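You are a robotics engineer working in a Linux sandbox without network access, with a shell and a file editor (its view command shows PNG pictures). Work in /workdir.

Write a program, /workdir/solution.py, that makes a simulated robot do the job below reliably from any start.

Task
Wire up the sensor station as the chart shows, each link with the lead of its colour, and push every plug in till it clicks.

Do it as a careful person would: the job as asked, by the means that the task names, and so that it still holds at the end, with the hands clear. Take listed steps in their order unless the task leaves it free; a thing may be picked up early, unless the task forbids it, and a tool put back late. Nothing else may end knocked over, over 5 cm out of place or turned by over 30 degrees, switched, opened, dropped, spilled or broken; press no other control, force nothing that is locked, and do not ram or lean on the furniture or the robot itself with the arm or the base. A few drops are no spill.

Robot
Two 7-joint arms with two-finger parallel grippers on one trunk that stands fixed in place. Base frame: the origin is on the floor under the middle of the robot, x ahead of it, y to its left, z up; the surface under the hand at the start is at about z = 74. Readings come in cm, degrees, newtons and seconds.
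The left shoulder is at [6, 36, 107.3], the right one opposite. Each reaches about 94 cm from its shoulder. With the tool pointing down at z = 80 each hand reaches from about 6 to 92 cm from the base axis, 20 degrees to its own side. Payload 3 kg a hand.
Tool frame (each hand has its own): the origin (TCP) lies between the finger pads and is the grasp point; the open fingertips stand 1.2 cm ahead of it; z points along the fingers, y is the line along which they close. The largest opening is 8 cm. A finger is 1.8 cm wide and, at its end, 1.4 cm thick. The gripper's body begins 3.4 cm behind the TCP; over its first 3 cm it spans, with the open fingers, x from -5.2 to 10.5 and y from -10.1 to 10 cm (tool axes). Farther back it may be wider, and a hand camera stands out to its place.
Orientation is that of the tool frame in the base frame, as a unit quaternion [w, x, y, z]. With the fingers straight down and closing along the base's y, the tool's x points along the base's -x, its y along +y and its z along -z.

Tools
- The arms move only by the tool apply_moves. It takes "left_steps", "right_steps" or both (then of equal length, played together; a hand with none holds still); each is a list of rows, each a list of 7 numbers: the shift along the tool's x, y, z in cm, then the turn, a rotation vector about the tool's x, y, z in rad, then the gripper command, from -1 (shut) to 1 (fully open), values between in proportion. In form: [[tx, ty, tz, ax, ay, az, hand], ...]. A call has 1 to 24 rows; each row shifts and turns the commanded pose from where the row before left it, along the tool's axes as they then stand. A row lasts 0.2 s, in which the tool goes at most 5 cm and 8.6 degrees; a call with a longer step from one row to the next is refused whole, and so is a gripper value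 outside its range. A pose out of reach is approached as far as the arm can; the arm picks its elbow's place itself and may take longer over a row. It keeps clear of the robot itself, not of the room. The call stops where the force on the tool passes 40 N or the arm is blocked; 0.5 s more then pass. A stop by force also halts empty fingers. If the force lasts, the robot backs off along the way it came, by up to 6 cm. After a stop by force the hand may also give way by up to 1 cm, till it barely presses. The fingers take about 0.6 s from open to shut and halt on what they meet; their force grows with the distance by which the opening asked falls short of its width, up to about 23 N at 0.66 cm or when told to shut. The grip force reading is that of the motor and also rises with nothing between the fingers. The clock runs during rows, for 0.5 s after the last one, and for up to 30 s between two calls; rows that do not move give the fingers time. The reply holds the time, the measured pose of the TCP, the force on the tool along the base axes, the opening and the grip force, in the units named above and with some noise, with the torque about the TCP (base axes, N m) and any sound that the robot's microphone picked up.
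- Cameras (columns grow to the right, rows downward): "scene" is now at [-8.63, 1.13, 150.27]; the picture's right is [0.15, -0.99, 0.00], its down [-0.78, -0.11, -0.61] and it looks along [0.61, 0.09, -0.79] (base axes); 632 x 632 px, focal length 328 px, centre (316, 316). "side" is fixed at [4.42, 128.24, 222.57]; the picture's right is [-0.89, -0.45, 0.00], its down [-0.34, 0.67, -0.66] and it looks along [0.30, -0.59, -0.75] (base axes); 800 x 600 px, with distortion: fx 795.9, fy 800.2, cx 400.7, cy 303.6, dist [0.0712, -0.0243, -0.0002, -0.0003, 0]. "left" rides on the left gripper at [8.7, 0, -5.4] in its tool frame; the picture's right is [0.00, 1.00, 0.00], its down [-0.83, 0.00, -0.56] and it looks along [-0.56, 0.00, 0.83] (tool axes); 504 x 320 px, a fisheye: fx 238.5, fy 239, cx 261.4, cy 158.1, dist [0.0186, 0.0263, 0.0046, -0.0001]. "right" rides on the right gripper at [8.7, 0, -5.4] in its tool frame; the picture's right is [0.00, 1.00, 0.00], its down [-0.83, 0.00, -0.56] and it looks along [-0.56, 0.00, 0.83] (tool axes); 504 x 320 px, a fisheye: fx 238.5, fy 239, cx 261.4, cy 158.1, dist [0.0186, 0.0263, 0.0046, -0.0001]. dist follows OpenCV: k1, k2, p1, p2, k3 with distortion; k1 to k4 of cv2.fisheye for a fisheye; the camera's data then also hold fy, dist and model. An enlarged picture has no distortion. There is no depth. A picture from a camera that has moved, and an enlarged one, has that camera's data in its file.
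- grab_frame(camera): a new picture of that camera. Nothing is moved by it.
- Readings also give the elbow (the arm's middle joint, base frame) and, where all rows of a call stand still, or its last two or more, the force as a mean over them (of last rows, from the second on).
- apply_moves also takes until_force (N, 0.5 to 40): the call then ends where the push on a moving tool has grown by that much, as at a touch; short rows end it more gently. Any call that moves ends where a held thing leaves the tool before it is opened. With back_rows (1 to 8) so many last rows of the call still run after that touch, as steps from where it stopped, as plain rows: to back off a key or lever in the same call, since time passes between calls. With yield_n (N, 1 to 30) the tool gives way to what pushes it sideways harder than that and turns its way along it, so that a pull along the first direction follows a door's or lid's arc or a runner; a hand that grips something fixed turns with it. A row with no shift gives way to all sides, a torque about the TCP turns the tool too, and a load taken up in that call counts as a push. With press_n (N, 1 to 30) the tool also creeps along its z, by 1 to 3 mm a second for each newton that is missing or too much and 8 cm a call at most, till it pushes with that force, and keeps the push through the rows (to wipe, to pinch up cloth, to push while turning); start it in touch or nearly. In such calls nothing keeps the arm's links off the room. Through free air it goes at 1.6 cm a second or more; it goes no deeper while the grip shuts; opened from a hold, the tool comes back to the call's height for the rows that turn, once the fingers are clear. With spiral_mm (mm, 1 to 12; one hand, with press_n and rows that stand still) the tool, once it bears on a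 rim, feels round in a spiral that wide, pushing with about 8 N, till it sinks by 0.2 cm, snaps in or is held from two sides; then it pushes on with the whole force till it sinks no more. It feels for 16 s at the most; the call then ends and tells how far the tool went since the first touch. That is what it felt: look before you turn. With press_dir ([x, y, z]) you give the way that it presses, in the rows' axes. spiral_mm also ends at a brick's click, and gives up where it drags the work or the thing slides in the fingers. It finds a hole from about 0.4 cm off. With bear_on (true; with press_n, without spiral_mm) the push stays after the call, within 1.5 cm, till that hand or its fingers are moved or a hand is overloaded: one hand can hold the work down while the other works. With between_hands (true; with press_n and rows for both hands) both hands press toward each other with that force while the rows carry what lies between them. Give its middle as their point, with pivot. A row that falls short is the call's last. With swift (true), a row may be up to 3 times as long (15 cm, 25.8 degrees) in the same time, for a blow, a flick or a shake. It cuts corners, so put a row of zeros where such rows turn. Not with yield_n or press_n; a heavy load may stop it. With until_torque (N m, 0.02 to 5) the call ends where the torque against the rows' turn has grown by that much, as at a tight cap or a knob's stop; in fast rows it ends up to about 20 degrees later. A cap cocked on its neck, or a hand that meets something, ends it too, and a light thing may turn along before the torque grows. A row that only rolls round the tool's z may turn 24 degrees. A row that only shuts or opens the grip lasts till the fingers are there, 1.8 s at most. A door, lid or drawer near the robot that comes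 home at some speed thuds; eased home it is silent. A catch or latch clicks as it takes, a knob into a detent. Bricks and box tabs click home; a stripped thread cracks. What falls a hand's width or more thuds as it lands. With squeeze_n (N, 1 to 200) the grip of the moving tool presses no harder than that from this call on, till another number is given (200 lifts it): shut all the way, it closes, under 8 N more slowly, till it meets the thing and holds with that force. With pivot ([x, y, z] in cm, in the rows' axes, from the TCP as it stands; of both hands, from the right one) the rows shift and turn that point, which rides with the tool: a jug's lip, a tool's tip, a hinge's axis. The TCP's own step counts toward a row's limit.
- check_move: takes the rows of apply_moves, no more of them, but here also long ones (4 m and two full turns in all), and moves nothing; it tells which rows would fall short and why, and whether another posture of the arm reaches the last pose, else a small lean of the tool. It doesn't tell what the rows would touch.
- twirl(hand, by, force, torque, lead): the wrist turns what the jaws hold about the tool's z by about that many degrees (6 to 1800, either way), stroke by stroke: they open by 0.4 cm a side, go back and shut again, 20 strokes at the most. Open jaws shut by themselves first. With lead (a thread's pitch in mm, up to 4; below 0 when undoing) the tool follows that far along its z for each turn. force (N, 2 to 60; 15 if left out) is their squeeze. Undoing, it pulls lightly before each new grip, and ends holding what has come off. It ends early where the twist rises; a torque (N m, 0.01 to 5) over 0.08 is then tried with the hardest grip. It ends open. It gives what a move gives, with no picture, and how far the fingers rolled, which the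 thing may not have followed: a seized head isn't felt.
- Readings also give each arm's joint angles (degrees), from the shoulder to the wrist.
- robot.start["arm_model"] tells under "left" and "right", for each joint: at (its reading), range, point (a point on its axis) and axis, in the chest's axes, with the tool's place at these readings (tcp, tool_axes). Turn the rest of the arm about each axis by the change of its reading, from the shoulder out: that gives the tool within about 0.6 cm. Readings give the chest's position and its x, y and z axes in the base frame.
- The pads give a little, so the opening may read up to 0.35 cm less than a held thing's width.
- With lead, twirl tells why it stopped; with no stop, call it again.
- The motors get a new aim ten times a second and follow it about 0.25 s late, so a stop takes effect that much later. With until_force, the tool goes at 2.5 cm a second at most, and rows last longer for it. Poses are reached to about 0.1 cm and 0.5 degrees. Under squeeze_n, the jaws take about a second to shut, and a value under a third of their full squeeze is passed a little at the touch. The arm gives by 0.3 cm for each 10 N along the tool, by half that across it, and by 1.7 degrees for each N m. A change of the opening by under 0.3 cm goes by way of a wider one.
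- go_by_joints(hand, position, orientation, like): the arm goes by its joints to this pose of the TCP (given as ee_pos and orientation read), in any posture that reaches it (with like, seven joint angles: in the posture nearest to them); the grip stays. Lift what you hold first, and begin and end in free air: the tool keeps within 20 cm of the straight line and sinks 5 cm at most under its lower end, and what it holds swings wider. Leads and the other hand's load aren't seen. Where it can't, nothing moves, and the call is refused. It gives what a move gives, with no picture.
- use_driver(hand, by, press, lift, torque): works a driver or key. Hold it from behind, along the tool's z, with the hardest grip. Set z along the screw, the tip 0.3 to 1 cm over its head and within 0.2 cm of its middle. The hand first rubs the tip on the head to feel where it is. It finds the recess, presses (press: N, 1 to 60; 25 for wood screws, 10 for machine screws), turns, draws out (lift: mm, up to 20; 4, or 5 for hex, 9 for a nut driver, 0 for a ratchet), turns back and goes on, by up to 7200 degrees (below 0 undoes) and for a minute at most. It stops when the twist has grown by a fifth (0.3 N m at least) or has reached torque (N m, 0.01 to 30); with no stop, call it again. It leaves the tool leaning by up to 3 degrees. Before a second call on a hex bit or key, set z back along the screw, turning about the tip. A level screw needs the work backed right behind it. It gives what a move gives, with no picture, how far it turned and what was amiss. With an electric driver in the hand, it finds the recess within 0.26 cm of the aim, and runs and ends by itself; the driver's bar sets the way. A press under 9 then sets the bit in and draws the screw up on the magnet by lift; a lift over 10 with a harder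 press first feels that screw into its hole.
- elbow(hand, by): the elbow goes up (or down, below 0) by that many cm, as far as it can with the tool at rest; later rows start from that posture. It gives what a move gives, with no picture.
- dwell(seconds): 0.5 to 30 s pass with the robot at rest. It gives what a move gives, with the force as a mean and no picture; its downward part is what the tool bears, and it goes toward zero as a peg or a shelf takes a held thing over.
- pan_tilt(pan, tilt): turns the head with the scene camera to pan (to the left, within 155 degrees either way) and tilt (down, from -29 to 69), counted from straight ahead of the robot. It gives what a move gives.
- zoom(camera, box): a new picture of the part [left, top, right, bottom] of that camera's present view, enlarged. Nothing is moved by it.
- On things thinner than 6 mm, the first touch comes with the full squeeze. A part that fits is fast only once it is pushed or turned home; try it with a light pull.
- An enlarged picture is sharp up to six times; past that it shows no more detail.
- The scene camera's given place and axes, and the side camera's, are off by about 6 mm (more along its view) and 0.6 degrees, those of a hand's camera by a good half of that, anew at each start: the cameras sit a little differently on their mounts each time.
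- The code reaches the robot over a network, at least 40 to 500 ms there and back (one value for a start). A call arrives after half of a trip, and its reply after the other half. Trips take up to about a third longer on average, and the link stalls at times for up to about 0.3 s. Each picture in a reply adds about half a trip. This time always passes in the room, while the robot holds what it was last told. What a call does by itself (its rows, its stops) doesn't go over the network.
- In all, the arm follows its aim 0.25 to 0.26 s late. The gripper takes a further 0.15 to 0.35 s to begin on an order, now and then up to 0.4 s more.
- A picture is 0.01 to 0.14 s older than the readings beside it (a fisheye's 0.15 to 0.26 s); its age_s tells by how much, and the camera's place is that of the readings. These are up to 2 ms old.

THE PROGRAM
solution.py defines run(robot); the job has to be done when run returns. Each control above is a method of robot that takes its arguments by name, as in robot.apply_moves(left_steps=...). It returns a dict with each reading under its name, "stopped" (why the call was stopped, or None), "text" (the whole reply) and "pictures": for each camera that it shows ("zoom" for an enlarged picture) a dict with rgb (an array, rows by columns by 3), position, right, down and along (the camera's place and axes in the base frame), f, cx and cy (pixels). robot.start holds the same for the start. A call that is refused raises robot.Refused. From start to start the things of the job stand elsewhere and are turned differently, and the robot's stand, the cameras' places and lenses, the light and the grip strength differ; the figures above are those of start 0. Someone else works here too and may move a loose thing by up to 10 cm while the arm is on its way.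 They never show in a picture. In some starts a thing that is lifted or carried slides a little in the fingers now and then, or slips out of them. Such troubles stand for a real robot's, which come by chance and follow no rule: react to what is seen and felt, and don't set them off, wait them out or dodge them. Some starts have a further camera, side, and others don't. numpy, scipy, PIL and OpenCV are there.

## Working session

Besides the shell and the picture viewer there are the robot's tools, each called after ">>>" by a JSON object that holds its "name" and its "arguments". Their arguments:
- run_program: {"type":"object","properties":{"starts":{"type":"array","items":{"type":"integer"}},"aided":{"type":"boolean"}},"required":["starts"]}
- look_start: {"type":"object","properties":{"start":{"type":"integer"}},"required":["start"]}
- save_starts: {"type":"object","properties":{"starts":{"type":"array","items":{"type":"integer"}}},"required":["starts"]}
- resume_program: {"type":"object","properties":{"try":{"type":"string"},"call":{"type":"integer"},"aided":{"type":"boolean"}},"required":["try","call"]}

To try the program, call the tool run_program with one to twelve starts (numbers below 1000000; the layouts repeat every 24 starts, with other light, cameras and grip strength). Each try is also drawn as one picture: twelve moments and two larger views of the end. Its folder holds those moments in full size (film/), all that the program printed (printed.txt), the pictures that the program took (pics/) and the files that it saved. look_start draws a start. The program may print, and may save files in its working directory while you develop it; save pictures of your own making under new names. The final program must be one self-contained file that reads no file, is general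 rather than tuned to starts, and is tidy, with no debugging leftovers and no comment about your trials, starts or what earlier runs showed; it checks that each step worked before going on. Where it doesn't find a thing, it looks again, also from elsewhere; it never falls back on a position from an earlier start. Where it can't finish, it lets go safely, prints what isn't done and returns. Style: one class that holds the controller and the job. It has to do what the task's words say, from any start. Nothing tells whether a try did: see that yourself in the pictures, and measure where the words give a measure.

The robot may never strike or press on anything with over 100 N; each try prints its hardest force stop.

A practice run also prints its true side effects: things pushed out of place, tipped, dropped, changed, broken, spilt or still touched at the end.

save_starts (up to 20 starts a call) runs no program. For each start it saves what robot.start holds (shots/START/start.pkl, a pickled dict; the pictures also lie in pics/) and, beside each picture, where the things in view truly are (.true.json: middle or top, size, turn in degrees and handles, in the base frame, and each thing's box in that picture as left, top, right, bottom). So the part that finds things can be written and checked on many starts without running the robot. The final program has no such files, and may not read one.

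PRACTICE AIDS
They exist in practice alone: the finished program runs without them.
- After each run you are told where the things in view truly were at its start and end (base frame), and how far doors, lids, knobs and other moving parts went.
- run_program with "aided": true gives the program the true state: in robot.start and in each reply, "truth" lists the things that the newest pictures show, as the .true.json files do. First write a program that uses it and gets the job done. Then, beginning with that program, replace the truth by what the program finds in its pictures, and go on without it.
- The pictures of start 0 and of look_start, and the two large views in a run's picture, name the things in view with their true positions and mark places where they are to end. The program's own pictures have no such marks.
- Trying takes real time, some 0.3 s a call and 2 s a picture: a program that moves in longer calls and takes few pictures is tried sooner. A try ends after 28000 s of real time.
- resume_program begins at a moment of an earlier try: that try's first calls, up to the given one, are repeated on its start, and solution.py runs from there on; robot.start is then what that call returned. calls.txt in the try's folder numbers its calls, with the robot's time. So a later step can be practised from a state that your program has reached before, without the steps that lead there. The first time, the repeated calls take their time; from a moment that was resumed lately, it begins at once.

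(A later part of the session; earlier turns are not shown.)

View /workdir/tmp/a.png

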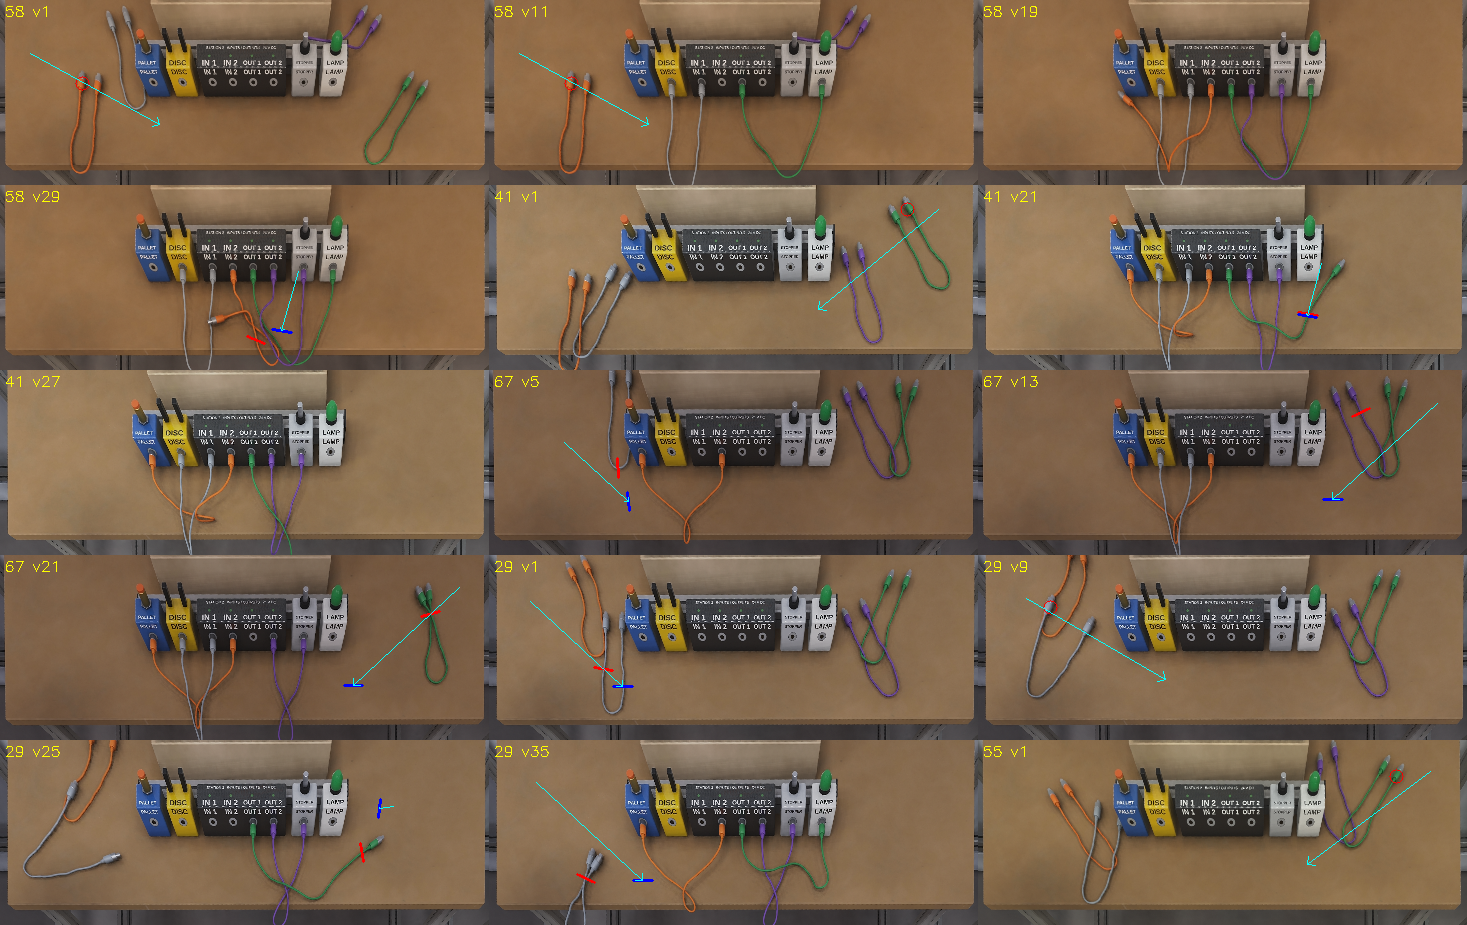

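```bash
cd /workdir && cat build.sh && wc -l src/*.py && cat src/a_head.py src/b_motion.py
```

```text
#!/bin/bash
# build.sh [dev file]
cd /workdir; cat src/[a-z]_*.py > src/core.py
if [ -n "$1" ]; then cat src/core.py src/dev_rec.py src/$1 > solution.py; else cat src/core.py src/final_run.py > solution.py; fi
python3 -m py_compile solution.py
    78 src/a_head.py
   132 src/b_motion.py
    87 src/c_camera.py
  1203 src/core.py
   198 src/d_station.py
    11 src/dev_collect.py
    59 src/dev_job.py
    15 src/dev_rec.py
   186 src/e_leads.py
   229 src/f_plan.py
     4 src/final_run.py
   229 src/g_hands.py
    64 src/h_job.py
  2495 total
"""Wires the sensor station as its chart shows.

Lengths are in cm and angles in degrees, in the base frame unless said otherwise.
The station frame has u into the sockets, v along their row to the left, and z up.
"""
import contextlib

import cv2
import numpy as np
from scipy.optimize import least_squares, linear_sum_assignment
from scipy.spatial import ConvexHull
from scipy.spatial.transform import Rotation

HANDS = ("left", "right")
SIDE = {"left": 1, "right": -1}
UP = np.array([0.0, 0.0, 1.0])
BENCH_Z = 74.0
SOCKET_RISE = 4.0            # of a socket over the bench; refined by the survey
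HOLE_R, RING_R = 0.5, 1.05   # a socket's dark hole and its metal ring

# A plug along its axis, from its middle: tail, coloured body, metal sleeve, pin.
TAIL, SHOULDER, SLEEVE, FRONT, TIP = -2.75, -1.55, 0.5, 1.75, 2.75
PLUG_R, PIN_R, CABLE_R = 0.75, 0.45, 0.23
PLUG_LENGTH = TIP - TAIL
LEAD_LENGTH = 57.0           # from tip to tip
# Spots on and round a plug: along its axis, across the line of sight, toward the camera.
PLUG_SPOTS = {part: np.array(spots) for part, spots in {
    "body": [(s, a, b) for s in (-1.5, -0.9, -0.3, 0.2) for a, b in ((-0.55, 0.5), (0, 0.75), (0.55, 0.5))],
    "tail": [(s, 0, 0.2) for s in (-2.2, -2.7, -3.2, -3.8)],
    "metal": [(s, a, b) for s in (0.85, 1.45) for a, b in ((-0.5, 0.5), (0, 0.7), (0.5, 0.5))] + [(2.3, 0, 0.3)],
    "beside": [(s, a, 0) for s in (-1.3, -0.4, 0.5, 1.4) for a in (-1.0, 1.0)],
    "ahead": [(2.6, -0.7, 0), (2.6, 0.7, 0), (3.9, -0.25, 0), (3.9, 0.25, 0)],
    "behind": [(s, a, 0) for s in (-2.7, -3.4) for a in (-0.65, 0.65)],
}.items()}
PLUG_WEIGHTS = (0.4, 0.15, 0.25, 0.2, 0.15, 0.1)
PLUG_SURE = 0.75

# The hand as boxes in the tool's axes: fingers, their roots, body, bulge, camera, wrist.
HAND_BOXES = (((-0.9, -2.7, -1.0), (0.9, 2.7, 1.2)), ((-1.5, -5.0, -3.4), (1.5, 5.0, -1.0)),
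              ((-3.2, -10.2, -10.0), (3.2, 10.2, -3.4)), ((-5.2, -2.5, -8.0), (-3.2, 2.5, -4.2)),
              ((7.0, -2.0, -7.0), (10.5, 2.0, -3.9)), ((-5.5, -5.5, -28.0), (5.5, 5.5, -10.0)))
LEEWAY = 0.7                 # the least distance that it keeps from the station
FINGER = 1.4                 # its thickness
TOUCH = 1.42                 # the TCP's height when the fingertips touch the bench
PLUG_TILT = 17.0             # the fingers lean this far toward the plug's tip
PLUG_HOLD = -0.85            # the TCP's place along the plug
PLUG_GAP, CABLE_GAP = 2.4, 2.0
HOVER = 7.5                  # from this high over a grasp the hand looks at it
HANG = 51.0                  # a lead held by one plug hangs down this far
STAND_OFF = 7.5              # of the TCP from the sockets while it travels along them
PARK_JOINTS = [-10.0, -44.0, -28.0, 150.0, -20.0, 72.0, -25.0]    # with the elbow up and back
MAP_STEP = 0.1
MOST_STEPS = 18


class Wiring:
    """The controller and the job."""

    def __init__(self, robot):
        self.robot = robot
        self.state = robot.start
        self.gap = {hand: 8.0 for hand in HANDS}
        self.sounds = []
        self.lenses = {hand: self.hand_lens(hand) for hand in HANDS}
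        self.mount_error = {camera: np.zeros(6) for camera in HANDS + ("scene",)}
        self.shoulder = {hand: np.array([6.0, 36.0 * SIDE[hand], 107.3]) for hand in HANDS}
        self.hand_points = np.vstack([self.box_points(*box) for box in HAND_BOXES])
        self.bench = BENCH_Z
        self.edges = None
        self.bench_tint = None
        self.sockets = None
        self.links = []
        self.plugged = set()     # sockets whose plug has clicked
        self.doubtful = set()    # sockets that may hold a plug that isn't home
        self.misses = []         # where grasps have been tried
        self.relaid = []         # the leads that have been laid out anew, once for each time
        self.parked = set()

    # ------------------------------------------------------------------ motion

    @staticmethod
    def unit(v):
        return v / np.maximum(np.linalg.norm(v, axis=-1, keepdims=True), 1e-9)

    @staticmethod
    def heading(yaw):
        yaw = np.radians(yaw)
        return np.stack([np.cos(yaw), np.sin(yaw), np.zeros_like(yaw)], -1)

    @staticmethod
    def bearing(v):
        return np.degrees(np.arctan2(v[..., 1], v[..., 0]))

    @staticmethod
    def wrap(angle):
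        return (angle + 180.0) % 360.0 - 180.0

    @classmethod
    def tool_axes(cls, yaw, tilt):
        """The tool's axes as columns: fingers down, leaning by tilt toward the heading yaw."""
        yaw, tilt = np.broadcast_arrays(np.asarray(yaw, float), np.radians(tilt))
        ahead, tilt = cls.heading(yaw), tilt[..., None]
        z = ahead * np.sin(tilt) - UP * np.cos(tilt)
        y = np.cross(UP, ahead)
        return np.stack([np.cross(y, z), y, z], -1)

    def pose(self, hand):
        w, x, y, z = self.state[hand + "_orientation"]
        return np.array(self.state[hand + "_ee_pos"]), Rotation.from_quat([x, y, z, w]).as_matrix()

    def stance(self, hand):
        """The TCP, the yaw and the tilt as they are now."""
        place, axes = self.pose(hand)
        yaw = self.wrap(self.bearing(axes[:, 1]) - 90.0)
        return place, yaw, np.degrees(np.arcsin(axes[:, 2] @ self.heading(yaw)))

    def width(self, hand):
        return self.state[hand + "_gripper_width"]

    def call(self, control, **arguments):
        """Uses one of the robot's controls and keeps the sounds that it reports."""
        reply = getattr(self.robot, control)(**arguments)
        sounds = [line for line in reply["text"].splitlines() if line.startswith("heard")]
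        self.sounds += sounds
        if any("pop" in sound for sound in sounds):    # some plug has left its catch
            self.doubtful |= self.plugged
        return reply

    def play(self, hand, steps, **options):
        """Runs the steps (shift and turn); returns why they were stopped, if they were."""
        grip = self.gap[hand] / 4.0 - 1.0
        rows = [[float(x) for x in step] + [grip] for step in steps]
        self.parked.discard(hand)
        for first in range(0, len(rows), 24):
            self.state = self.call("apply_moves", **{hand + "_steps": rows[first:first + 24]}, **options)
            if self.state["stopped"]:
                break
        return self.state["stopped"]

    def heard(self, sound, since):
        return any(sound in line for line in self.sounds[since:])

    def move(self, hand, *stances, step=4.8, rest=0, **options):
        """Goes in straight lines through the stances (place, yaw, tilt)."""
        place, axes = self.pose(hand)
        start = self.stance(hand)
        steps = []
        for goal in stances:
            turn = np.hypot(goal[1] - start[1], goal[2] - start[2])
            count = int(max(1, np.ceil(np.linalg.norm(goal[0] - start[0]) / step), np.ceil(turn / 7.0)))
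            for share in np.arange(1, count + 1) / count:
                there, yaw, tilt = (a + share * (np.asarray(b) - a) for a, b in zip(start, goal))
                turned = self.tool_axes(yaw, tilt)
                twist = Rotation.from_matrix(axes.T @ turned).as_rotvec()
                twist *= min(1.0, 0.148 / max(np.linalg.norm(twist), 1e-9))
                steps.append(np.r_[axes.T @ (there - place), twist])
                place, axes = there, axes @ Rotation.from_rotvec(twist).as_matrix()
            start = goal
        return self.play(hand, steps + [np.zeros(6)] * rest, **options)

    def shift(self, hand, by, step=4.0, **options):
        """Shifts the tool without turning it."""
        count = int(max(1, np.ceil(np.linalg.norm(by) / step)))
        return self.play(hand, [np.r_[self.pose(hand)[1].T @ by / count, 0, 0, 0]] * count, **options)

    def settle(self, hand, goal, within=0.1):
        """Takes out what the arm is off from a stance in free air."""
        for _ in range(3):
            if np.linalg.norm(goal[0] - self.pose(hand)[0]) < within:
                break
            self.move(hand, (goal[0] + 0.25 * (self.pose(hand)[0] - goal[0]), *goal[1:]))
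        return np.linalg.norm(goal[0] - self.pose(hand)[0]) < 0.5

    def set_gap(self, hand, gap):
        self.gap[hand] = gap
        self.play(hand, [np.zeros(6)] * 5)

    def travel(self, hand, goal, **options):
        """Takes the empty hand to a stance, high over the station's modules."""
        place, yaw, tilt = self.stance(hand)
        height = self.bench + 17.0
        way = []
        if np.linalg.norm((goal[0] - place)[:2]) > 4.0 or abs(goal[1] - yaw) > 15.0:
            way.append((np.r_[place[:2], max(place[2], height)], yaw, tilt))
            way.append((np.r_[goal[0][:2], max(goal[0][2], height)], *goal[1:]))
        return self.move(hand, *way, goal, **options)

    def park(self):
        """Takes both arms out of the scene camera's view of the bench."""
        for hand in HANDS:
            if hand in self.parked:
                continue
            place, yaw, tilt = self.stance(hand)
            home = np.array([30.0, 60.0 * SIDE[hand], 110.0])
            self.move(hand, (np.r_[place[:2], max(place[2], self.bench + 17.0)], yaw, tilt), (home, 0.0, 0.0))
            if np.abs(np.subtract(self.state[hand + "_joint angles"], PARK_JOINTS)).max() > 35.0:
                with contextlib.suppress(self.robot.Refused):
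                    self.state = self.call("go_by_joints", hand=hand, position=home.tolist(),
                                           orientation=[0.0, 0.0, 1.0, 0.0], like=PARK_JOINTS)
            self.parked.add(hand)

    def spare_reach(self, hand, place, yaw, tilt):
        """How far stances lie within the arm's reach; below 0 where they don't."""
        arm = place - 21.0 * self.tool_axes(yaw, tilt)[..., 2] - self.shoulder[hand]
        axis = self.tool_axes(yaw, tilt)[..., 2]
        along = np.sum(arm * axis, -1)
        across = np.linalg.norm(arm - along[..., None] * axis, axis=-1)
        outward = SIDE[hand] * (yaw - self.bearing(arm))
        return np.minimum(69.8 - np.hypot(along, across - 8.8), 0.2 * (105.0 - np.maximum(outward, -outward - 40.0)))
```

```bash
cd /workdir && cat src/f_plan.py
```

```text
    # ---------------------------------------------------------------- planning

    @staticmethod
    def box_points(low, high):
        """Points on the faces of a box."""
        lines = [np.linspace(a, b, int(np.ceil((b - a) / 2.4)) + 1) for a, b in zip(low, high)]
        points = np.stack(np.meshgrid(*lines), -1).reshape(-1, 3)
        return points[((points == low) | (points == high)).any(1)]

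    def clearance(self, place, yaw, tilt):
        """How far the hand at these stances stays from the station and the plugs in it."""
        axes = (self.frame.T @ self.tool_axes(yaw, tilt)).swapaxes(-1, -2)
        points = (self.local(place)[..., None, :] + self.hand_points @ axes).astype(np.float32)
        points = np.ascontiguousarray(np.moveaxis(points, -1, 0))
        plugs = [self.local(self.sockets[i]) + [[-7.0, -0.6, -4.0], [0.0, 0.6, 0.6]] for i in self.plugged]
        gaps = [np.max([np.maximum(a - x, x - b) for a, b, x in zip(low, high, points)], 0).min(-1)
                for low, high in np.float32([*self.solids, *plugs])]
        return np.min(gaps, 0)

    def margin(self, hand, *stance):
        """What stances have to spare in reach and clearance; below 0 where they can't be taken."""
        return np.minimum(self.spare_reach(hand, *stance), self.clearance(*stance) - LEEWAY)

    def way_clearance(self, *stances):
        """The least clearance on the straight way through the stances."""
        shares = np.linspace(0, 1, 9)
        return min(self.clearance(*(a + np.multiply.outer(shares, b - a) for a, b in zip(start, end))).min()
                   for start, end in zip(stances, stances[1:]))

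    def outside(self, places):
        """How far places lie before or beside the station."""
        local = self.local(places)
        return np.maximum(-local[..., 0], np.abs(local[..., 1]) - self.solids[2, 1, 1])

    def cover(self, view, image, place, yaw, inner, outer):
        """The most that the map shows on two strips beside a grasp, where the fingers go."""
        axes = self.tool_axes(yaw, 0.0)
        across = np.linspace(inner + 0 * yaw, outer, 7, axis=-1)
        strips = place[..., None, :] + np.concatenate([across, -across], -1)[..., None] * axes[..., None, :, 1]
        points = strips[..., None, :] + np.linspace(-1.1, 1.0, 6)[:, None] * axes[..., None, None, :, 0]
        return self.sample(cv2.blur(image, (3, 3)), self.cells(view, points)).max((-2, -1))

    def girth(self, view, place, yaw, radius):
        """Half the width that a rod of this radius has in the top view, with its blur."""
        sight = view["eye"] - place
        slant = np.sum(sight * self.heading(yaw + 90.0), -1) / sight[..., 2]
        return np.hypot(1.0, slant) * (radius + 0.25 + 0.0025 * np.linalg.norm(sight, axis=-1))

    def low_stance(self, place, yaw, tilt):
        return place * [1, 1, 0] + (self.bench + TOUCH) * UP, yaw, tilt

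    def plug_stance(self, place, yaw):
        return self.low_stance(place + PLUG_HOLD * self.heading(yaw), yaw, PLUG_TILT)

    def cable_stance(self, place, yaw, tilt):
        return self.low_stance(place - 0.012 * np.asarray(tilt)[..., None] * self.heading(yaw), yaw, tilt)

    def plug_cover(self, view, place, yaw):
        return self.cover(view, view["things"], place + PLUG_HOLD * self.heading(yaw), yaw,
                          self.girth(view, place, yaw, PLUG_R + 0.1), PLUG_GAP / 2 + FINGER + 0.1)

    def open_sockets(self, index):
        return [i for i in self.links[index]["sockets"] if i not in self.plugged]

    def anchors(self, index):
        """The places of the sockets that already hold the lead."""
        return [self.sockets[i] for i in self.links[index]["sockets"] if i in self.plugged]

    def plug_margins(self, index, place, yaw):
        """For each hand, what it has to spare in taking a plug from there to its socket."""
        stance = self.plug_stance(place, yaw)
        sockets = self.sockets[self.open_sockets(index)] + (PLUG_HOLD - FRONT) * self.inward
        spare = [np.minimum(self.spare_reach(hand, *stance),
                            4.0 * self.spare_reach(hand, sockets, self.facing, PLUG_TILT).min()) for hand in HANDS]
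        return np.minimum(spare, np.minimum(self.clearance(*stance) - LEEWAY, self.inland(place) - 1.0) + 0.01 * np.array(spare))

    def missed(self, places):
        """How many tries have failed close to these places."""
        return sum((np.linalg.norm((places - miss)[..., :2], axis=-1) < 1.6 for miss in self.misses), 0)

    def own_hand(self, index):
        """The hand on the side of the lead's sockets."""
        return "left" if self.local(self.sockets[self.links[index]["sockets"]])[:, 1].sum() > 0 else "right"

    def hand_for(self, view, index, plug):
        """The hand that can take the plug where it lies, or None."""
        margins = self.plug_margins(index, *plug[:2])
        if margins.max() <= 0 or self.plug_cover(view, *plug[:2]) > 0.6 or self.missed(plug[0]) >= 2:
            return None
        own = self.own_hand(index)
        return own if margins[HANDS.index(own)] > 0 else HANDS[margins.argmax()]

    def landing_scores(self, view, index, places):
        """How well a plug of that lead would lie at these places: clear of other things, the station and the edges."""
        own = cv2.dilate(view["leads"][index], np.ones((51, 51), np.uint8))
        things = np.maximum(view["things"] * (own < 0.5), self.other_leads(view, index))
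        room = cv2.distanceTransform((cv2.blur(things, (3, 3)) < 0.6).astype(np.uint8), cv2.DIST_L2, 3) * MAP_STEP
        return (np.minimum(self.sample(room, self.cells(view, places), 7.0), 7.0) + np.minimum(self.outside(places), 17.0)
                + np.minimum(self.inland(places - 10.0 * self.inward), 12.0) + np.minimum(self.inland(places), 12.0))

    def hanging_stance(self, landing, drop, yaw, tilt):
        """From where a plug that hangs this far under the hand comes down on a landing place."""
        outward = np.sign(self.local(landing)[..., 1:2]) * self.across
        return landing + drop * (UP + 0.15 * self.inward + 0.12 * outward) + 3.5 * UP, yaw, max(tilt, drop - 6.0)

    def first_socket(self, view, index, hand):
        """Which socket to begin a lead with and where to hang it on the way, as (score, socket, stance)."""
        sockets, angles, lengths = (x.ravel() for x in np.meshgrid(
            self.open_sockets(index), np.arange(66.0, 115.0, 4.0), (26.0, 29.0, 32.0)))
        landings = (self.sockets[sockets] - SOCKET_RISE * UP
                    + lengths[:, None] * self.heading(self.facing + SIDE[hand] * angles))
        tops, yaw, tilt = self.hanging_stance(landings, HANG, self.facing, PLUG_TILT)
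        scores = (self.landing_scores(view, index, landings) + 0.4 * lengths
                  + 3.0 * np.minimum(self.spare_reach(hand, tops, yaw, tilt), 1.0))
        return scores.max(), int(sockets[scores.argmax()]), (tops[scores.argmax()], yaw, tilt)

    def cable_grasps(self, view, index, traces, costs):
        """The ways to take hold of the traced cable, as (cost, hand, stance, trace, point on it), the best first."""
        others, grasps = self.other_leads(view, index), []
        for number, (trace, cost) in enumerate(zip(traces, costs)):
            points, skews, backs, tilts, spreads = (x.ravel() for x in np.meshgrid(
                np.arange(1, len(trace) - 1), np.arange(-48.0, 49.0, 16.0), (0.0, 180.0), (3.0, 15.0, 28.0), (0, 1.2)))
            if not len(points):
                continue
            places = trace[points]
            yaws = self.wrap(self.bearing(trace[points + 1] - trace[points - 1]) + skews + backs)
            slant = np.radians(np.abs(skews))
            inner = spreads + 1.1 * np.tan(slant) + self.girth(view, places, yaws, CABLE_R + 0.1) / np.cos(slant)
            outer = spreads + np.maximum(CABLE_GAP / 2, 0.9 * np.tan(slant) + 0.6 / np.cos(slant)) + FINGER + 0.1
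            cover = np.maximum(self.cover(view, view["things"], places, yaws, inner, outer),
                               self.cover(view, others, places, yaws, 0.0, inner))
            usable = (cover < 0.6) & (inner < 2.8) & (self.inland(places) > 3.0)
            usable &= self.sample(view["leads"][index], self.cells(view, places)) > 0.4
            for socket in self.anchors(index):
                usable &= np.linalg.norm((places - socket)[:, :2], axis=-1) > 10.0
            total = (cost[points] + (skews / 16.0) ** 2 + tilts / 10.0 + np.abs(yaws) / 60.0 + 20.0 * spreads
                     + 8.0 * self.missed(places))[usable]
            stances = self.cable_stance(places[usable], yaws[usable], tilts[usable])
            for hand in HANDS if usable.any() else ():
                margins = self.margin(hand, *stances)
                grasps += [(total[k] - 2.0 * min(margins[k], 2.0), hand, tuple(x[k] for x in stances), number,
                            points[usable][k]) for k in np.flatnonzero(margins > 0)]
        return sorted(grasps, key=lambda grasp: grasp[0])

    def close_grasp(self, view, index, hand, planned):
        """The best grasp of the cable near the planned one in a close view, as (stance, gap), or None."""
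        dx, dy, turns, gaps = (x.ravel() for x in np.meshgrid(
            *[np.arange(-3.0, 3.1, 0.25)] * 2, np.arange(-30.0, 31.0, 10.0), (CABLE_GAP, 2.8, 3.6, 4.6, 5.6)))
        places, yaws = planned[0] + np.c_[dx, dy, 0 * dx] - (TOUCH - CABLE_R) * UP, planned[1] + turns
        lines = np.linspace(0.3 - gaps / 2, gaps / 2 - 0.3, 15, axis=-1)[..., None] * self.heading(yaws + 90.0)[:, None]
        held = [self.sample(view["leads"][index], self.cells(view, lines + (places + along * self.heading(yaws))[:, None]))
                for along in (-0.6, 0.6)]
        usable = np.min(np.max(held, -1), 0) > 0.5
        costs = np.hypot(dx, dy) + np.abs(turns) / 30.0 + 2.0 * gaps
        places, yaws, gaps, costs = (x[usable] for x in (places, yaws, gaps, costs))
        if not usable.any():
            return None
        inner, outer = gaps / 2 - 0.1, gaps / 2 + FINGER + 0.1
        usable = np.maximum(self.cover(view, view["things"], places, yaws, inner, outer),
                            self.cover(view, self.other_leads(view, index, True), places, yaws, 0.0, inner)) < 0.6
        costs += (3.0 * self.cover(view, view["things"], places, yaws, inner - 0.3, outer + 0.3)
                  + 5.0 * self.cover(view, self.other_leads(view, index), places, yaws, 0.0, inner))
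        for k in np.flatnonzero(usable)[np.argsort(costs[usable])]:
            stance = self.cable_stance(places[k], yaws[k], planned[2])
            if self.margin(hand, *stance) > -0.2:
                return stance, gaps[k]
        return None

    def tethered(self, index, places, near):
        """The places, drawn in to what the cable allows where it is plugged in and held this far from its free tip."""
        for socket in self.anchors(index):
            tail = socket - (FRONT - TAIL) * self.inward
            length = np.linalg.norm(places - tail, axis=-1, keepdims=True)
            places = tail + (places - tail) * np.minimum(max(LEAD_LENGTH - PLUG_LENGTH - near - 5.0, 8.0) / length, 1.0)
        return places

    def plan_lay(self, view, index, hand, stance, near, ahead):
        """How to lay a lead out, held this far from a tip that lies ahead of the hand or not: (score, top, end)."""
        drop = (near if self.anchors(index) else max(near, LEAD_LENGTH - near)) - 2.0
        u, v, angles = (x.ravel() for x in np.meshgrid(
            np.arange(-10.0, 16.0, 2.5), np.arange(-57.5, 58.0, 2.5), np.arange(10.0, 91.0, 20.0)))
        landings, angles = self.world(np.c_[u, v, 0 * u + self.bench]), np.sign(v) * angles
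        turns = self.wrap(angles * bool(self.anchors(index)) + 180.0 * (not ahead))
        yaws = self.facing + np.clip(turns, -85.0, 85.0)
        ends = self.low_stance(landings - min(drop - 1.0, 0.55 * drop + 4.0) * self.heading(self.facing + angles), 0, 0)[0]
        tops, _, tilt = self.hanging_stance(landings, drop, yaws, stance[2])
        strain = sum(np.linalg.norm(self.tethered(index, places, near) - places, axis=-1) for places in (tops, ends))
        tops, ends = self.tethered(index, tops, near), self.low_stance(self.tethered(index, ends, near), 0, 0)[0]
        reach = np.minimum(self.spare_reach(hand, tops, yaws, tilt), self.spare_reach(hand, ends, yaws, stance[2]))
        scores = (self.landing_scores(view, index, landings) - 1.5 * strain - 0.03 * np.abs(turns)
                  + np.minimum(self.inland(ends), 14.0) - 0.03 * np.linalg.norm(ends - stance[0], axis=-1))
        usable = np.flatnonzero((reach > 1.0) & (self.outside(ends) > 8.0) & (self.inland(ends) > 5.0))
        for k in usable[np.argsort(-scores[usable])][:60]:
            top, end = (tops[k], yaws[k], tilt), (ends[k], yaws[k], stance[2])
            if self.way_clearance(self.raised(stance, tops[k, 2] - stance[0][2]), top, end) >= LEEWAY:
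                return scores[k], top, end
        return None

    def plan_relay(self, view, index, traces, plugs):
        """How to take a lead by its cable and lay a plug of it in the open: (hand, stance, near, top, end), or None."""
        traces = list(traces)
        nears = [np.full(len(trace), LEAD_LENGTH / 2) for trace in traces]
        for socket in self.anchors(index):
            for number, trace in enumerate(traces):
                away = np.linalg.norm(trace[[0, -1]] - socket, axis=-1)
                traces[number] = trace if away[0] > away[1] else trace[::-1]
                nears[number] = np.maximum(LEAD_LENGTH - 3.0 - away.min() - np.arange(len(trace))[::-1], PLUG_LENGTH)
        doubts = [8.0] * len(traces) + [0.0] * len(plugs)
        for place, yaw, _ in plugs:
            traces.append(self.trace(view, index, place + TAIL * self.heading(yaw), yaw + 180.0))
            nears.append(PLUG_LENGTH + np.arange(len(traces[-1])))
        bulk = cv2.GaussianBlur(view["leads"][index], (0, 0), 0.8 / MAP_STEP)
        bulks = [self.sample(bulk, self.cells(view, trace)) for trace in traces]
        wanted = 8.0 if self.anchors(index) else 8.0 + 4.0 * (self.relaid.count(index) % 4)
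        costs = [doubt + 0.7 * np.abs(near - wanted) + 25.0 * np.maximum(bulk / (np.median(bulk) + 0.02) - 1.2, 0)
                 for doubt, near, bulk in zip(doubts, nears, bulks)]
        plans, tried = [], []
        for cost, hand, stance, number, point in self.cable_grasps(view, index, traces, costs):
            if any(hand == other and np.linalg.norm(stance[0] - place) < 4.0 and abs(stance[1] - yaw) < 90.0
                   for other, (place, yaw, _) in tried):
                continue
            tried.append((hand, stance))
            near, onward = nears[number][point], traces[number][point - 1] - traces[number][point + 1]
            if lay := self.plan_lay(view, index, hand, stance, near, onward @ self.heading(stance[1]) > 0):
                plans.append((cost - lay[0], hand, stance, near, *lay[1:]))
            if plans and len(tried) >= 4 or len(tried) == 10:
                break
        return min(plans, key=lambda plan: plan[0])[1:] if plans else None
```

```bash
cd /workdir && cat src/g_hands.py
```

```text
    # ------------------------------------------------------- handling the leads

    @staticmethod
    def raised(stance, by):
        return stance[0] + by * UP, *stance[1:]

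    def grasp(self, hand, stance):
        """Lowers the open fingers till they touch the bench and shuts them; False if they land on something."""
        above = self.raised(stance, 2.2)
        if self.move(hand, above) or not self.settle(hand, above):
            return False
        self.shift(hand, -1.7 * UP, step=0.45, until_force=4.0) or self.shift(hand, -1.1 * UP, step=0.12, until_force=3.0)
        off = self.pose(hand)[0] - stance[0]
        if off[2] > 0.35 or np.linalg.norm(off[:2]) > 0.45:
            return False
        self.shift(hand, 0.08 * UP)
        self.set_gap(hand, 0.0)
        return True

    def let_go(self, hand, gap):
        """Opens the fingers and lifts them clear."""
        self.set_gap(hand, gap)
        self.shift(hand, HOVER * UP, step=2.5)

    def put_down(self, hand, gap=PLUG_GAP):
        """Lowers what the hand holds to the bench, clear of the station, and lets go of it."""
        u, v, z = self.local(self.pose(hand)[0])
        if self.gap[hand] == 0.0 and self.width(hand) > 0.1:
            if abs(v) < self.solids[2, 1, 1] + 3.0 and -11.0 < u < 8.0 and z > self.bench + TOUCH + 1.0:
                self.shift(hand, -(u + 11.0) * self.inward, step=2.0)
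            self.shift(hand, -max(z - self.bench - TOUCH - 0.1, 0.1) * UP, step=0.5, until_force=4.0)
        self.let_go(hand, max(gap, PLUG_GAP))

    def hover(self, hand, stance, gap, target):
        """Takes the hand over a grasp and looks at it."""
        self.gap[hand] = gap
        self.travel(hand, self.raised(stance, HOVER), rest=2)
        return self.look_down(hand, target, 5.5)

    def hang_and_lay(self, index, hand, near, top, end):
        """Lifts a lead, held this far from a free tip, clear of the bench and lays it down on the way to the end."""
        start = self.stance(hand)
        rise, outward = top[0][2] - start[0][2], np.sign(self.local(start[0])[1]) * self.across
        for wide in (0.0, 4.0, 8.0):
            middle = start[0] + rise * (0.55 * UP - 0.1 * self.heading(start[1])) + wide * outward
            overs = np.linspace(np.r_[middle[:2], top[0][2]], top[0], 11)
            over = overs[np.argmax(np.r_[self.spare_reach(hand, overs[:-1], *top[1:]) > 1.0, True])]
            lift = [self.raised(start, min(HOVER, 0.5 * rise)), (self.tethered(index, middle, near), *start[1:]),
                    (self.tethered(index, over, near), *top[1:])]
            if self.way_clearance(*lift, top) >= LEEWAY:
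                break
        if self.move(hand, *lift, step=2.0, until_force=5.0):
            self.misses.append(start[0])
            if self.width(hand) > 0.1:    # the lead is caught somewhere
                self.move(hand, lift[0], step=2.5)
            return False
        fall = 0.78 * (top[0][2] - end[0][2])
        arc = [(np.r_[(top[0] + np.sin(angle) * (end[0] - top[0]))[:2], end[0][2] + np.cos(angle) * fall], end[1],
                top[2] + np.sin(angle) * (end[2] - top[2])) for angle in np.linspace(0.0, np.pi / 2, 5)]
        return not (self.move(hand, top, step=2.0, rest=6) or self.move(hand, *arc, step=2.0, rest=2))

    def relay(self, index, hand, planned, near, top, end):
        """Takes the cable near the planned stance and lays the lead out anew."""
        self.relaid.append(index)
        self.misses.append(planned[0])
        view = self.hover(hand, planned, CABLE_GAP, planned[0] - (TOUCH - CABLE_R) * UP)
        found = self.close_grasp(view, index, hand, planned)
        if found is None:
            return
        stance, gap = found
        self.gap[hand] = gap
        if self.grasp(hand, stance) and self.width(hand) > 0.1:
            self.hang_and_lay(index, hand, near, top, self.raised(end, 2.0))
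        self.put_down(hand, gap)

    def holds_plug(self, hand):
        return 2 * PLUG_R - 0.4 < self.width(hand) < 2 * PLUG_R + 0.15

    def pick(self, index, hand, plug):
        """Takes the plug from the bench, after a close look at it."""
        for _ in range(3):
            view = self.hover(hand, self.plug_stance(*plug[:2]), PLUG_GAP, plug[0])
            found = [other for other in self.find_plugs(view, index) if np.linalg.norm(other[0] - plug[0]) < 2.5]
            if not found:
                return False
            expected, plug = plug, min(found, key=lambda other: np.linalg.norm(other[0] - plug[0]))
            if self.margin(hand, *self.plug_stance(*plug[:2])) < -0.3:
                return False
            if np.linalg.norm(plug[0] - expected[0]) < 1.0 and abs(self.wrap(plug[1] - expected[1])) < 8.0:
                break
        if self.plug_cover(view, *plug[:2]) > 0.8:
            self.misses.append(plug[0])
            return False
        if self.grasp(hand, self.plug_stance(*plug[:2])) and self.holds_plug(hand):
            return True
        self.let_go(hand, PLUG_GAP)
        return False

    def before(self, socket):
        """The stance before a socket in which the held plug is looked at."""
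        return self.sockets[socket] - STAND_OFF * self.inward - 0.6 * UP, self.facing, PLUG_TILT

    def carry(self, hand, socket, anchor):
        """Takes the second plug round the station's corner to a place before the socket, with its cable held up."""
        start, end = self.stance(hand), self.before(socket)
        u, v, _ = self.local(start[0])
        height = np.sqrt(np.clip((HANG - 13.0) ** 2 - np.sum((start[0] - anchor) ** 2), HOVER ** 2, 18.0 ** 2))
        z = start[0][2] + height
        for wide in (0.0, 4.0, 8.0):
            way = [self.raised(start, height), self.raised(end, z - end[0][2])]
            if u > -STAND_OFF:
                way.insert(1, (self.world([-STAND_OFF, v + np.sign(v) * wide, z]), *end[1:]))
            if self.way_clearance(*way) >= LEEWAY:
                break
        return not self.move(hand, *way, end, step=2.0, rest=2)

    def held_plug(self, hand):
        """The held plug's tip in the tool's axes and its pitch: as seen, or else as it was taken."""
        place, axes = self.pose(hand)
        level = axes @ self.tool_axes(0.0, PLUG_TILT).T    # along, across and above a plug held as it was taken
        usual = place + level @ [SHOULDER - PLUG_HOLD, 0.0, PLUG_R - TOUCH - 0.08]
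        picture = self.zoom(hand, usual + self.corners([1.5, 0, 0], 2.2, 1.4, 1.2) @ level.T)
        image = cv2.GaussianBlur(np.log(picture["rgb"].astype(np.float32) + 20.0), (0, 0), 1.5)

        def rim(middles, radii, angles):
            """The colours just inside and just outside arcs round the middles; angles count from the top."""
            outward = np.outer(np.sin(np.radians(angles)), level[:, 1]) + np.outer(np.cos(np.radians(angles)), level[:, 2])
            return [self.sample(image, self.project(picture, middles[:, None] + np.multiply.outer(radii + side, outward)))
                    for side in (-0.035, 0.035)]

        def strength(step):
            return np.mean(np.maximum(step, 0) / (np.abs(step) + 0.2), -1)

        def edge(inside, outside):
            return strength(np.linalg.norm(outside - inside, axis=-1))

        def colour_ends(inside, outside):
            return strength(np.ptp(inside, axis=-1) - np.ptp(outside, axis=-1))

        across, above, size = (x.ravel() for x in np.meshgrid(
            np.arange(-0.21, 0.22, 0.03), np.arange(-1.0, 1.01, 0.025), np.arange(0.91, 1.1, 0.03)))
        rears = usual + np.outer(across, level[:, 1]) + np.outer(above, level[:, 2])
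        fit = (1.0 - 0.2 * np.abs(above)) * (1.0 - 2.0 * np.abs(size - 1.0))
        for side in (-1, 1):
            fit *= edge(*rim(rears, 0.73 * size, side * np.arange(85.0, 141.0, 5.0)))
        fit *= edge(*rim(rears - 0.2 * level[:, 0], 0.52 * size, np.arange(-70.0, 71.0, 10.0))) ** 0.5
        rear, size = rears[fit.argmax()], size[fit.argmax()]
        pitches = np.arange(-25.0, 25.1, 0.5)
        ways = np.outer(np.cos(np.radians(pitches)), level[:, 0]) + np.outer(np.sin(np.radians(pitches)), level[:, 2])
        sleeve, front = (rim(rear + (along - SHOULDER) * ways, radius * size, np.arange(-45.0, 46.0, 5.0))
                         for along, radius in ((SLEEVE, 0.74), (FRONT, 0.72)))
        own = self.sample(image, self.project(picture, rear + 0.5 * level[:, 2]))
        own -= own.mean()
        stain = np.clip(np.minimum(sleeve[1] @ own, front[1] @ own) / (own @ own + 0.05), 0, 1).mean(-1)
        lean = colour_ends(*sleeve) + np.maximum(edge(*front) - 2.0 * colour_ends(*front), 0) - stain
        best = np.argmax(lean * (1.0 - 0.015 * np.abs(pitches)))
        if fit.max() < 0.08 or lean[best] < 0.25:
            rear, best = usual, np.argmin(np.abs(pitches))
        return (rear + (TIP - SHOULDER) * ways[best] - place) @ axes * [1, 0, 1], pitches[best]

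    def press(self, hand, force, **options):
        """Pushes into the sockets; True if a plug clicks home."""
        mark = len(self.sounds)
        self.play(hand, [np.zeros(6)] * 3, press_n=force, press_dir=list(self.inward @ self.pose(hand)[1]), **options)
        return self.heard("snap", mark)

    def insert(self, hand, socket):
        """Pushes the held plug into the socket till it clicks; False if it has to be taken anew."""
        for attempt in range(3):
            tip, pitch = self.held_plug(hand)
            tilt = np.clip(PLUG_TILT - pitch * (abs(pitch) > 3.0), 5.0, 29.0)
            if not self.holds_plug(hand) or abs(PLUG_TILT - pitch - tilt) > 4.0:
                return False
            ready = self.sockets[socket] - self.tool_axes(self.facing, tilt) @ tip - 0.7 * self.inward
            if self.move(hand, (ready - 1.5 * self.inward, self.facing, tilt), (ready, self.facing, tilt), step=1.0):
                return False
            self.settle(hand, (ready, self.facing, tilt), 0.06)
            self.doubtful.add(socket)
            if self.press(hand, 15.0, spiral_mm=5.0 + 1.5 * attempt):
                return True
            if (self.pose(hand)[0] - ready) @ self.inward > 1.0 and self.press(hand, 20.0):
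                return True
            self.shift(hand, -3.5 * self.inward, step=1.0)
            self.move(hand, self.before(socket), rest=2)
            if not self.holds_plug(hand):
                return False
            self.doubtful.discard(socket)
        return False

    def leave_in(self, hand, socket):
        """Lets go of a plug that is home."""
        self.plugged.add(socket)
        self.doubtful.discard(socket)
        self.set_gap(hand, PLUG_GAP + 0.4)
        self.shift(hand, HOVER * UP - 2.0 * self.inward, step=2.0)

    def plug_in(self, view, index, hand, plug):
        """Takes a plug from the bench to one of its sockets."""
        if not self.pick(index, hand, plug):
            return self.misses.append(plug[0])
        if self.anchors(index):
            socket = self.open_sockets(index)[0]
            there = self.carry(hand, socket, self.anchors(index)[0])
        else:
            _, socket, top = self.first_socket(view, index, hand)
            there = self.hang_and_lay(index, hand, TIP - PLUG_HOLD, top, self.before(socket))
        if there and self.insert(hand, socket):
            self.leave_in(hand, socket)
        else:
            self.put_down(hand)

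    def push_home(self, socket):
        """Takes hold of a plug that stands in its socket and pushes it all the way in."""
        place = self.sockets[socket] + (PLUG_HOLD - FRONT - 0.4) * self.inward + (TOUCH + 0.08 - PLUG_R) * UP
        stance = (place, self.facing, PLUG_TILT)
        hand = max(HANDS, key=lambda hand: self.spare_reach(hand, *stance))
        self.gap[hand] = PLUG_GAP + 0.4
        self.travel(hand, self.raised(stance, HOVER))
        self.move(hand, stance, step=0.5, until_force=4.0)
        self.set_gap(hand, 0.0)
        if self.holds_plug(hand):
            if self.press(hand, 18.0):
                self.doubtful -= self.plugged
            self.leave_in(hand, socket)
        else:
            self.plugged.discard(socket)
            self.doubtful.discard(socket)
            self.let_go(hand, PLUG_GAP + 0.4)
```

```bash
cd /workdir && cat src/h_job.py src/final_run.py src/dev_job.py src/dev_rec.py
```

```text
    # ----------------------------------------------------------------- the job

    def precedence(self, view, index, traces):
        """A begun lead goes first, then one on top, one in the way, one with room to be laid; a stubborn one waits."""
        buried = self.buried(view, index, traces)
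        in_the_way = any((np.abs(self.local(trace)[:, :2] + [12.0, 0.0]) < [12.0, self.solids[0, 1, 1]]).all(-1).any()
                         for trace in traces)
        return (self.relaid.count(index) // 4, len(self.open_sockets(index)), buried * (buried > 0.25), not in_the_way,
                -self.first_socket(view, index, self.own_hand(index))[0])

    def step(self, view):
        """Plugs in one plug, or lays one out in the open; False if the view offers neither."""
        traces = {index: self.loose_traces(view, index) for index in range(len(self.links)) if self.open_sockets(index)}
        for index in sorted(traces, key=lambda index: self.precedence(view, index, traces[index])):
            plugs = self.find_plugs(view, index)[:len(self.open_sockets(index))]
            for plug in sorted(plugs, key=lambda plug: (self.missed(plug[0]), -self.outside(plug[0]))):
                if hand := self.hand_for(view, index, plug):
                    self.plug_in(view, index, hand, plug)
                    return True
            if plan := self.plan_relay(view, index, traces[index], plugs):
                self.relay(index, *plan)
                return True
        return False

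    def review(self, view):
        """Strikes off the sockets that the view shows without their plug."""
        for index, link in enumerate(self.links):
            for socket in link["sockets"]:
                if socket in self.plugged | self.doubtful and not self.holds_lead(view, index, socket):
                    self.doubtful -= self.plugged if socket in self.plugged else {socket}
                    self.plugged.discard(socket)

    def wire(self):
        """Looks and takes one step after another till every plug has clicked and is seen in its socket."""
        self.survey(self.read_station())
        idle = 0
        for _ in range(MOST_STEPS):
            view = self.look()
            self.review(view)
            if self.doubtful:
                self.push_home(min(self.doubtful))
            elif len(self.plugged) == len(self.sockets):
                return
            elif not (self.step(view) or any(self.step(other) for other in self.looks_from_hands())):
                self.misses.clear()
                idle += 1
                if idle == 2:
                    raise RuntimeError("there is no way to take hold of the remaining leads")
        raise RuntimeError("the plugs would not go in")

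    def work(self):
        """Does the job, or says what is left of it; either way the hands end empty and clear."""
        try:
            self.wire()
            print("The station is wired as the chart shows; every plug has clicked.")
        except (RuntimeError, self.robot.Refused) as trouble:
            left = [row for row, link in enumerate(self.links, 1) if not self.plugged.issuperset(link["sockets"])]
            print(f"Not done: {trouble}. Links of the chart not wired, counted from the top: {left or 'all'}.")
        finally:
            for hand in HANDS:
                if self.gap[hand] == 0.0:
                    self.put_down(hand)
            self.park()


def run(robot):
    Wiring(robot).work()
USE_TRUTH=True
def F(x):
    if isinstance(x,(tuple,list)): return '('+' '.join(F(a) for a in x)+')'
    if isinstance(x,np.ndarray) and x.ndim: return '['+' '.join(f'{a:.1f}' for a in x.ravel())+']'
    if isinstance(x,(float,np.floating)) or isinstance(x,np.ndarray): return f'{float(x):.2f}'
    if isinstance(x,dict): return 'V'
    return str(x)
LOG=[]
def H(a): return [x for x in a if isinstance(x,str)][0]
def say(*a): LOG.append(' '.join(str(x) for x in a))
class Dev(Wiring):
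    nheld=0; nview=0
    def t(s): return f"#{len(s.robot.log)-1} t{s.state['time']:.0f}"
    def zoom(s,c,p):
        x=super().zoom(c,p); s.lastpic=x; return x
    def call(s,control,**kw):
        r=super().call(control,**kw)
        if r.get('stopped') and 'until_force' not in kw and 'press_n' not in kw: say('   STOP',s.t(),r['stopped'][:100])
        if control=='go_by_joints': say('   joints',s.t(),r[kw['hand']+'_joint angles'],r[kw['hand']+'_ee_pos'],r['stopped'])
        for l in r['text'].splitlines():
            if l.startswith('heard'): say('   ',s.t(),l)
        return r
    def look(s):
        pickle.dump({k:v for k,v in vars(s).items() if k not in('robot','state','lastpic')},open(f'state{len(s.robot.log)-1}.pkl','wb')) if False else None
        s.shots=[]; v=super().look(); return v
    def top_view(s,pictures,middle,half):
        s.nview+=1
        pickle.dump(dict(pictures=[{k:v for k,v in p.items() if k!='rgb'} for p in pictures],call=len(s.robot.log)-1,middle=middle,half=half,truth=s.robot.last.get('truth'),
            vars={k:v for k,v in vars(s).items() if k not in('robot','lastpic','lenses')}),open(f'view{s.nview:02d}.pkl','wb'))
        return super().top_view(pictures,middle,half)
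    def truth_plug(s,pl):
        T=s.robot.last.get('truth')
        if not T: return None
        T=T['things'] if isinstance(T,dict) else T
        T=[x for x in T if x['name'].endswith('plug')]
        return min(T,key=lambda x:np.linalg.norm(np.array(x['centre'])-pl)) if T else None
    def held_plug(s,hand):
        out=super().held_plug(hand); pl,ax=s.pose(hand); tr=s.truth_plug(pl); s.nheld+=1
        pickle.dump(dict(picture={k:v for k,v in s.lastpic.items() if k!='rgb'},call=len(s.robot.log)-1,hand=hand,state={k:v for k,v in s.state.items() if k not in('pictures','truth')},truth=tr),open(f'held{s.nheld:02d}.pkl','wb'))
        lv=s.tool_axes(0.,PLUG_TILT)
        say('   held',s.nheld,np.round(lv@out[0],2),F(out[1:]),'true',tr and (np.round(lv@ax.T@(tr['centre']-pl),2),tr['tilt'],tr['yaw']))
        return out
def logged(name,pre=True):
    def f(s,*a,**k):
        if pre: say(s.t(),f'v{s.nview}',name,F(a)[1:-1])
        r=getattr(Wiring,name)(s,*a,**k)
        if not pre: say('  ',s.t(),name,F(a[1:])[1:-1],'->',F(r),'at',F(s.stance(H(a))),'w',s.width(H(a)))
        return r
    setattr(Dev,name,f)
for n in('relay','plug_in','push_home','looks_from_hands'): logged(n)
for n in('grasp','press','put_down','hang_and_lay','carry'): logged(n,False)
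def run(robot):
    r=Rec(robot); w=Dev(r); t0=time.time()
    try: w.work()
    except Exception as e:
        import traceback; say(traceback.format_exc()[-700:]); print('EXC',repr(e))
    finally:
        r.save(); open('steps.txt','w').write('\n'.join(LOG)+'\n')
        print('plugged',sorted(w.plugged),'drags',sum(' relay ' in l for l in LOG),'picks',sum(' plug_in ' in l for l in LOG),'presses',sum(' press ' in l for l in LOG),'t',w.state['time'],'real',int(time.time()-t0))

import pickle, time
np.set_printoptions(precision=2,suppress=True,linewidth=170)
class Rec:
    def __init__(s,r):
        s.r=r; s.start=r.start; s.Refused=r.Refused; s.log=[('start',{},s.strip(r.start))]; s.last=r.start
    def strip(s,x):
        y=dict(x)
        if 'pictures' in y: y['pictures']={k:{a:b for a,b in v.items() if a!='rgb'} for k,v in x['pictures'].items()}
        return y
    def __getattr__(s,n):
        def f(**kw):
            x=getattr(s.r,n)(**kw); s.log.append((n,kw,s.strip(x))); s.last=x; return x
        return f
    def save(s): pickle.dump(s.log,open('log.pkl','wb'))
```

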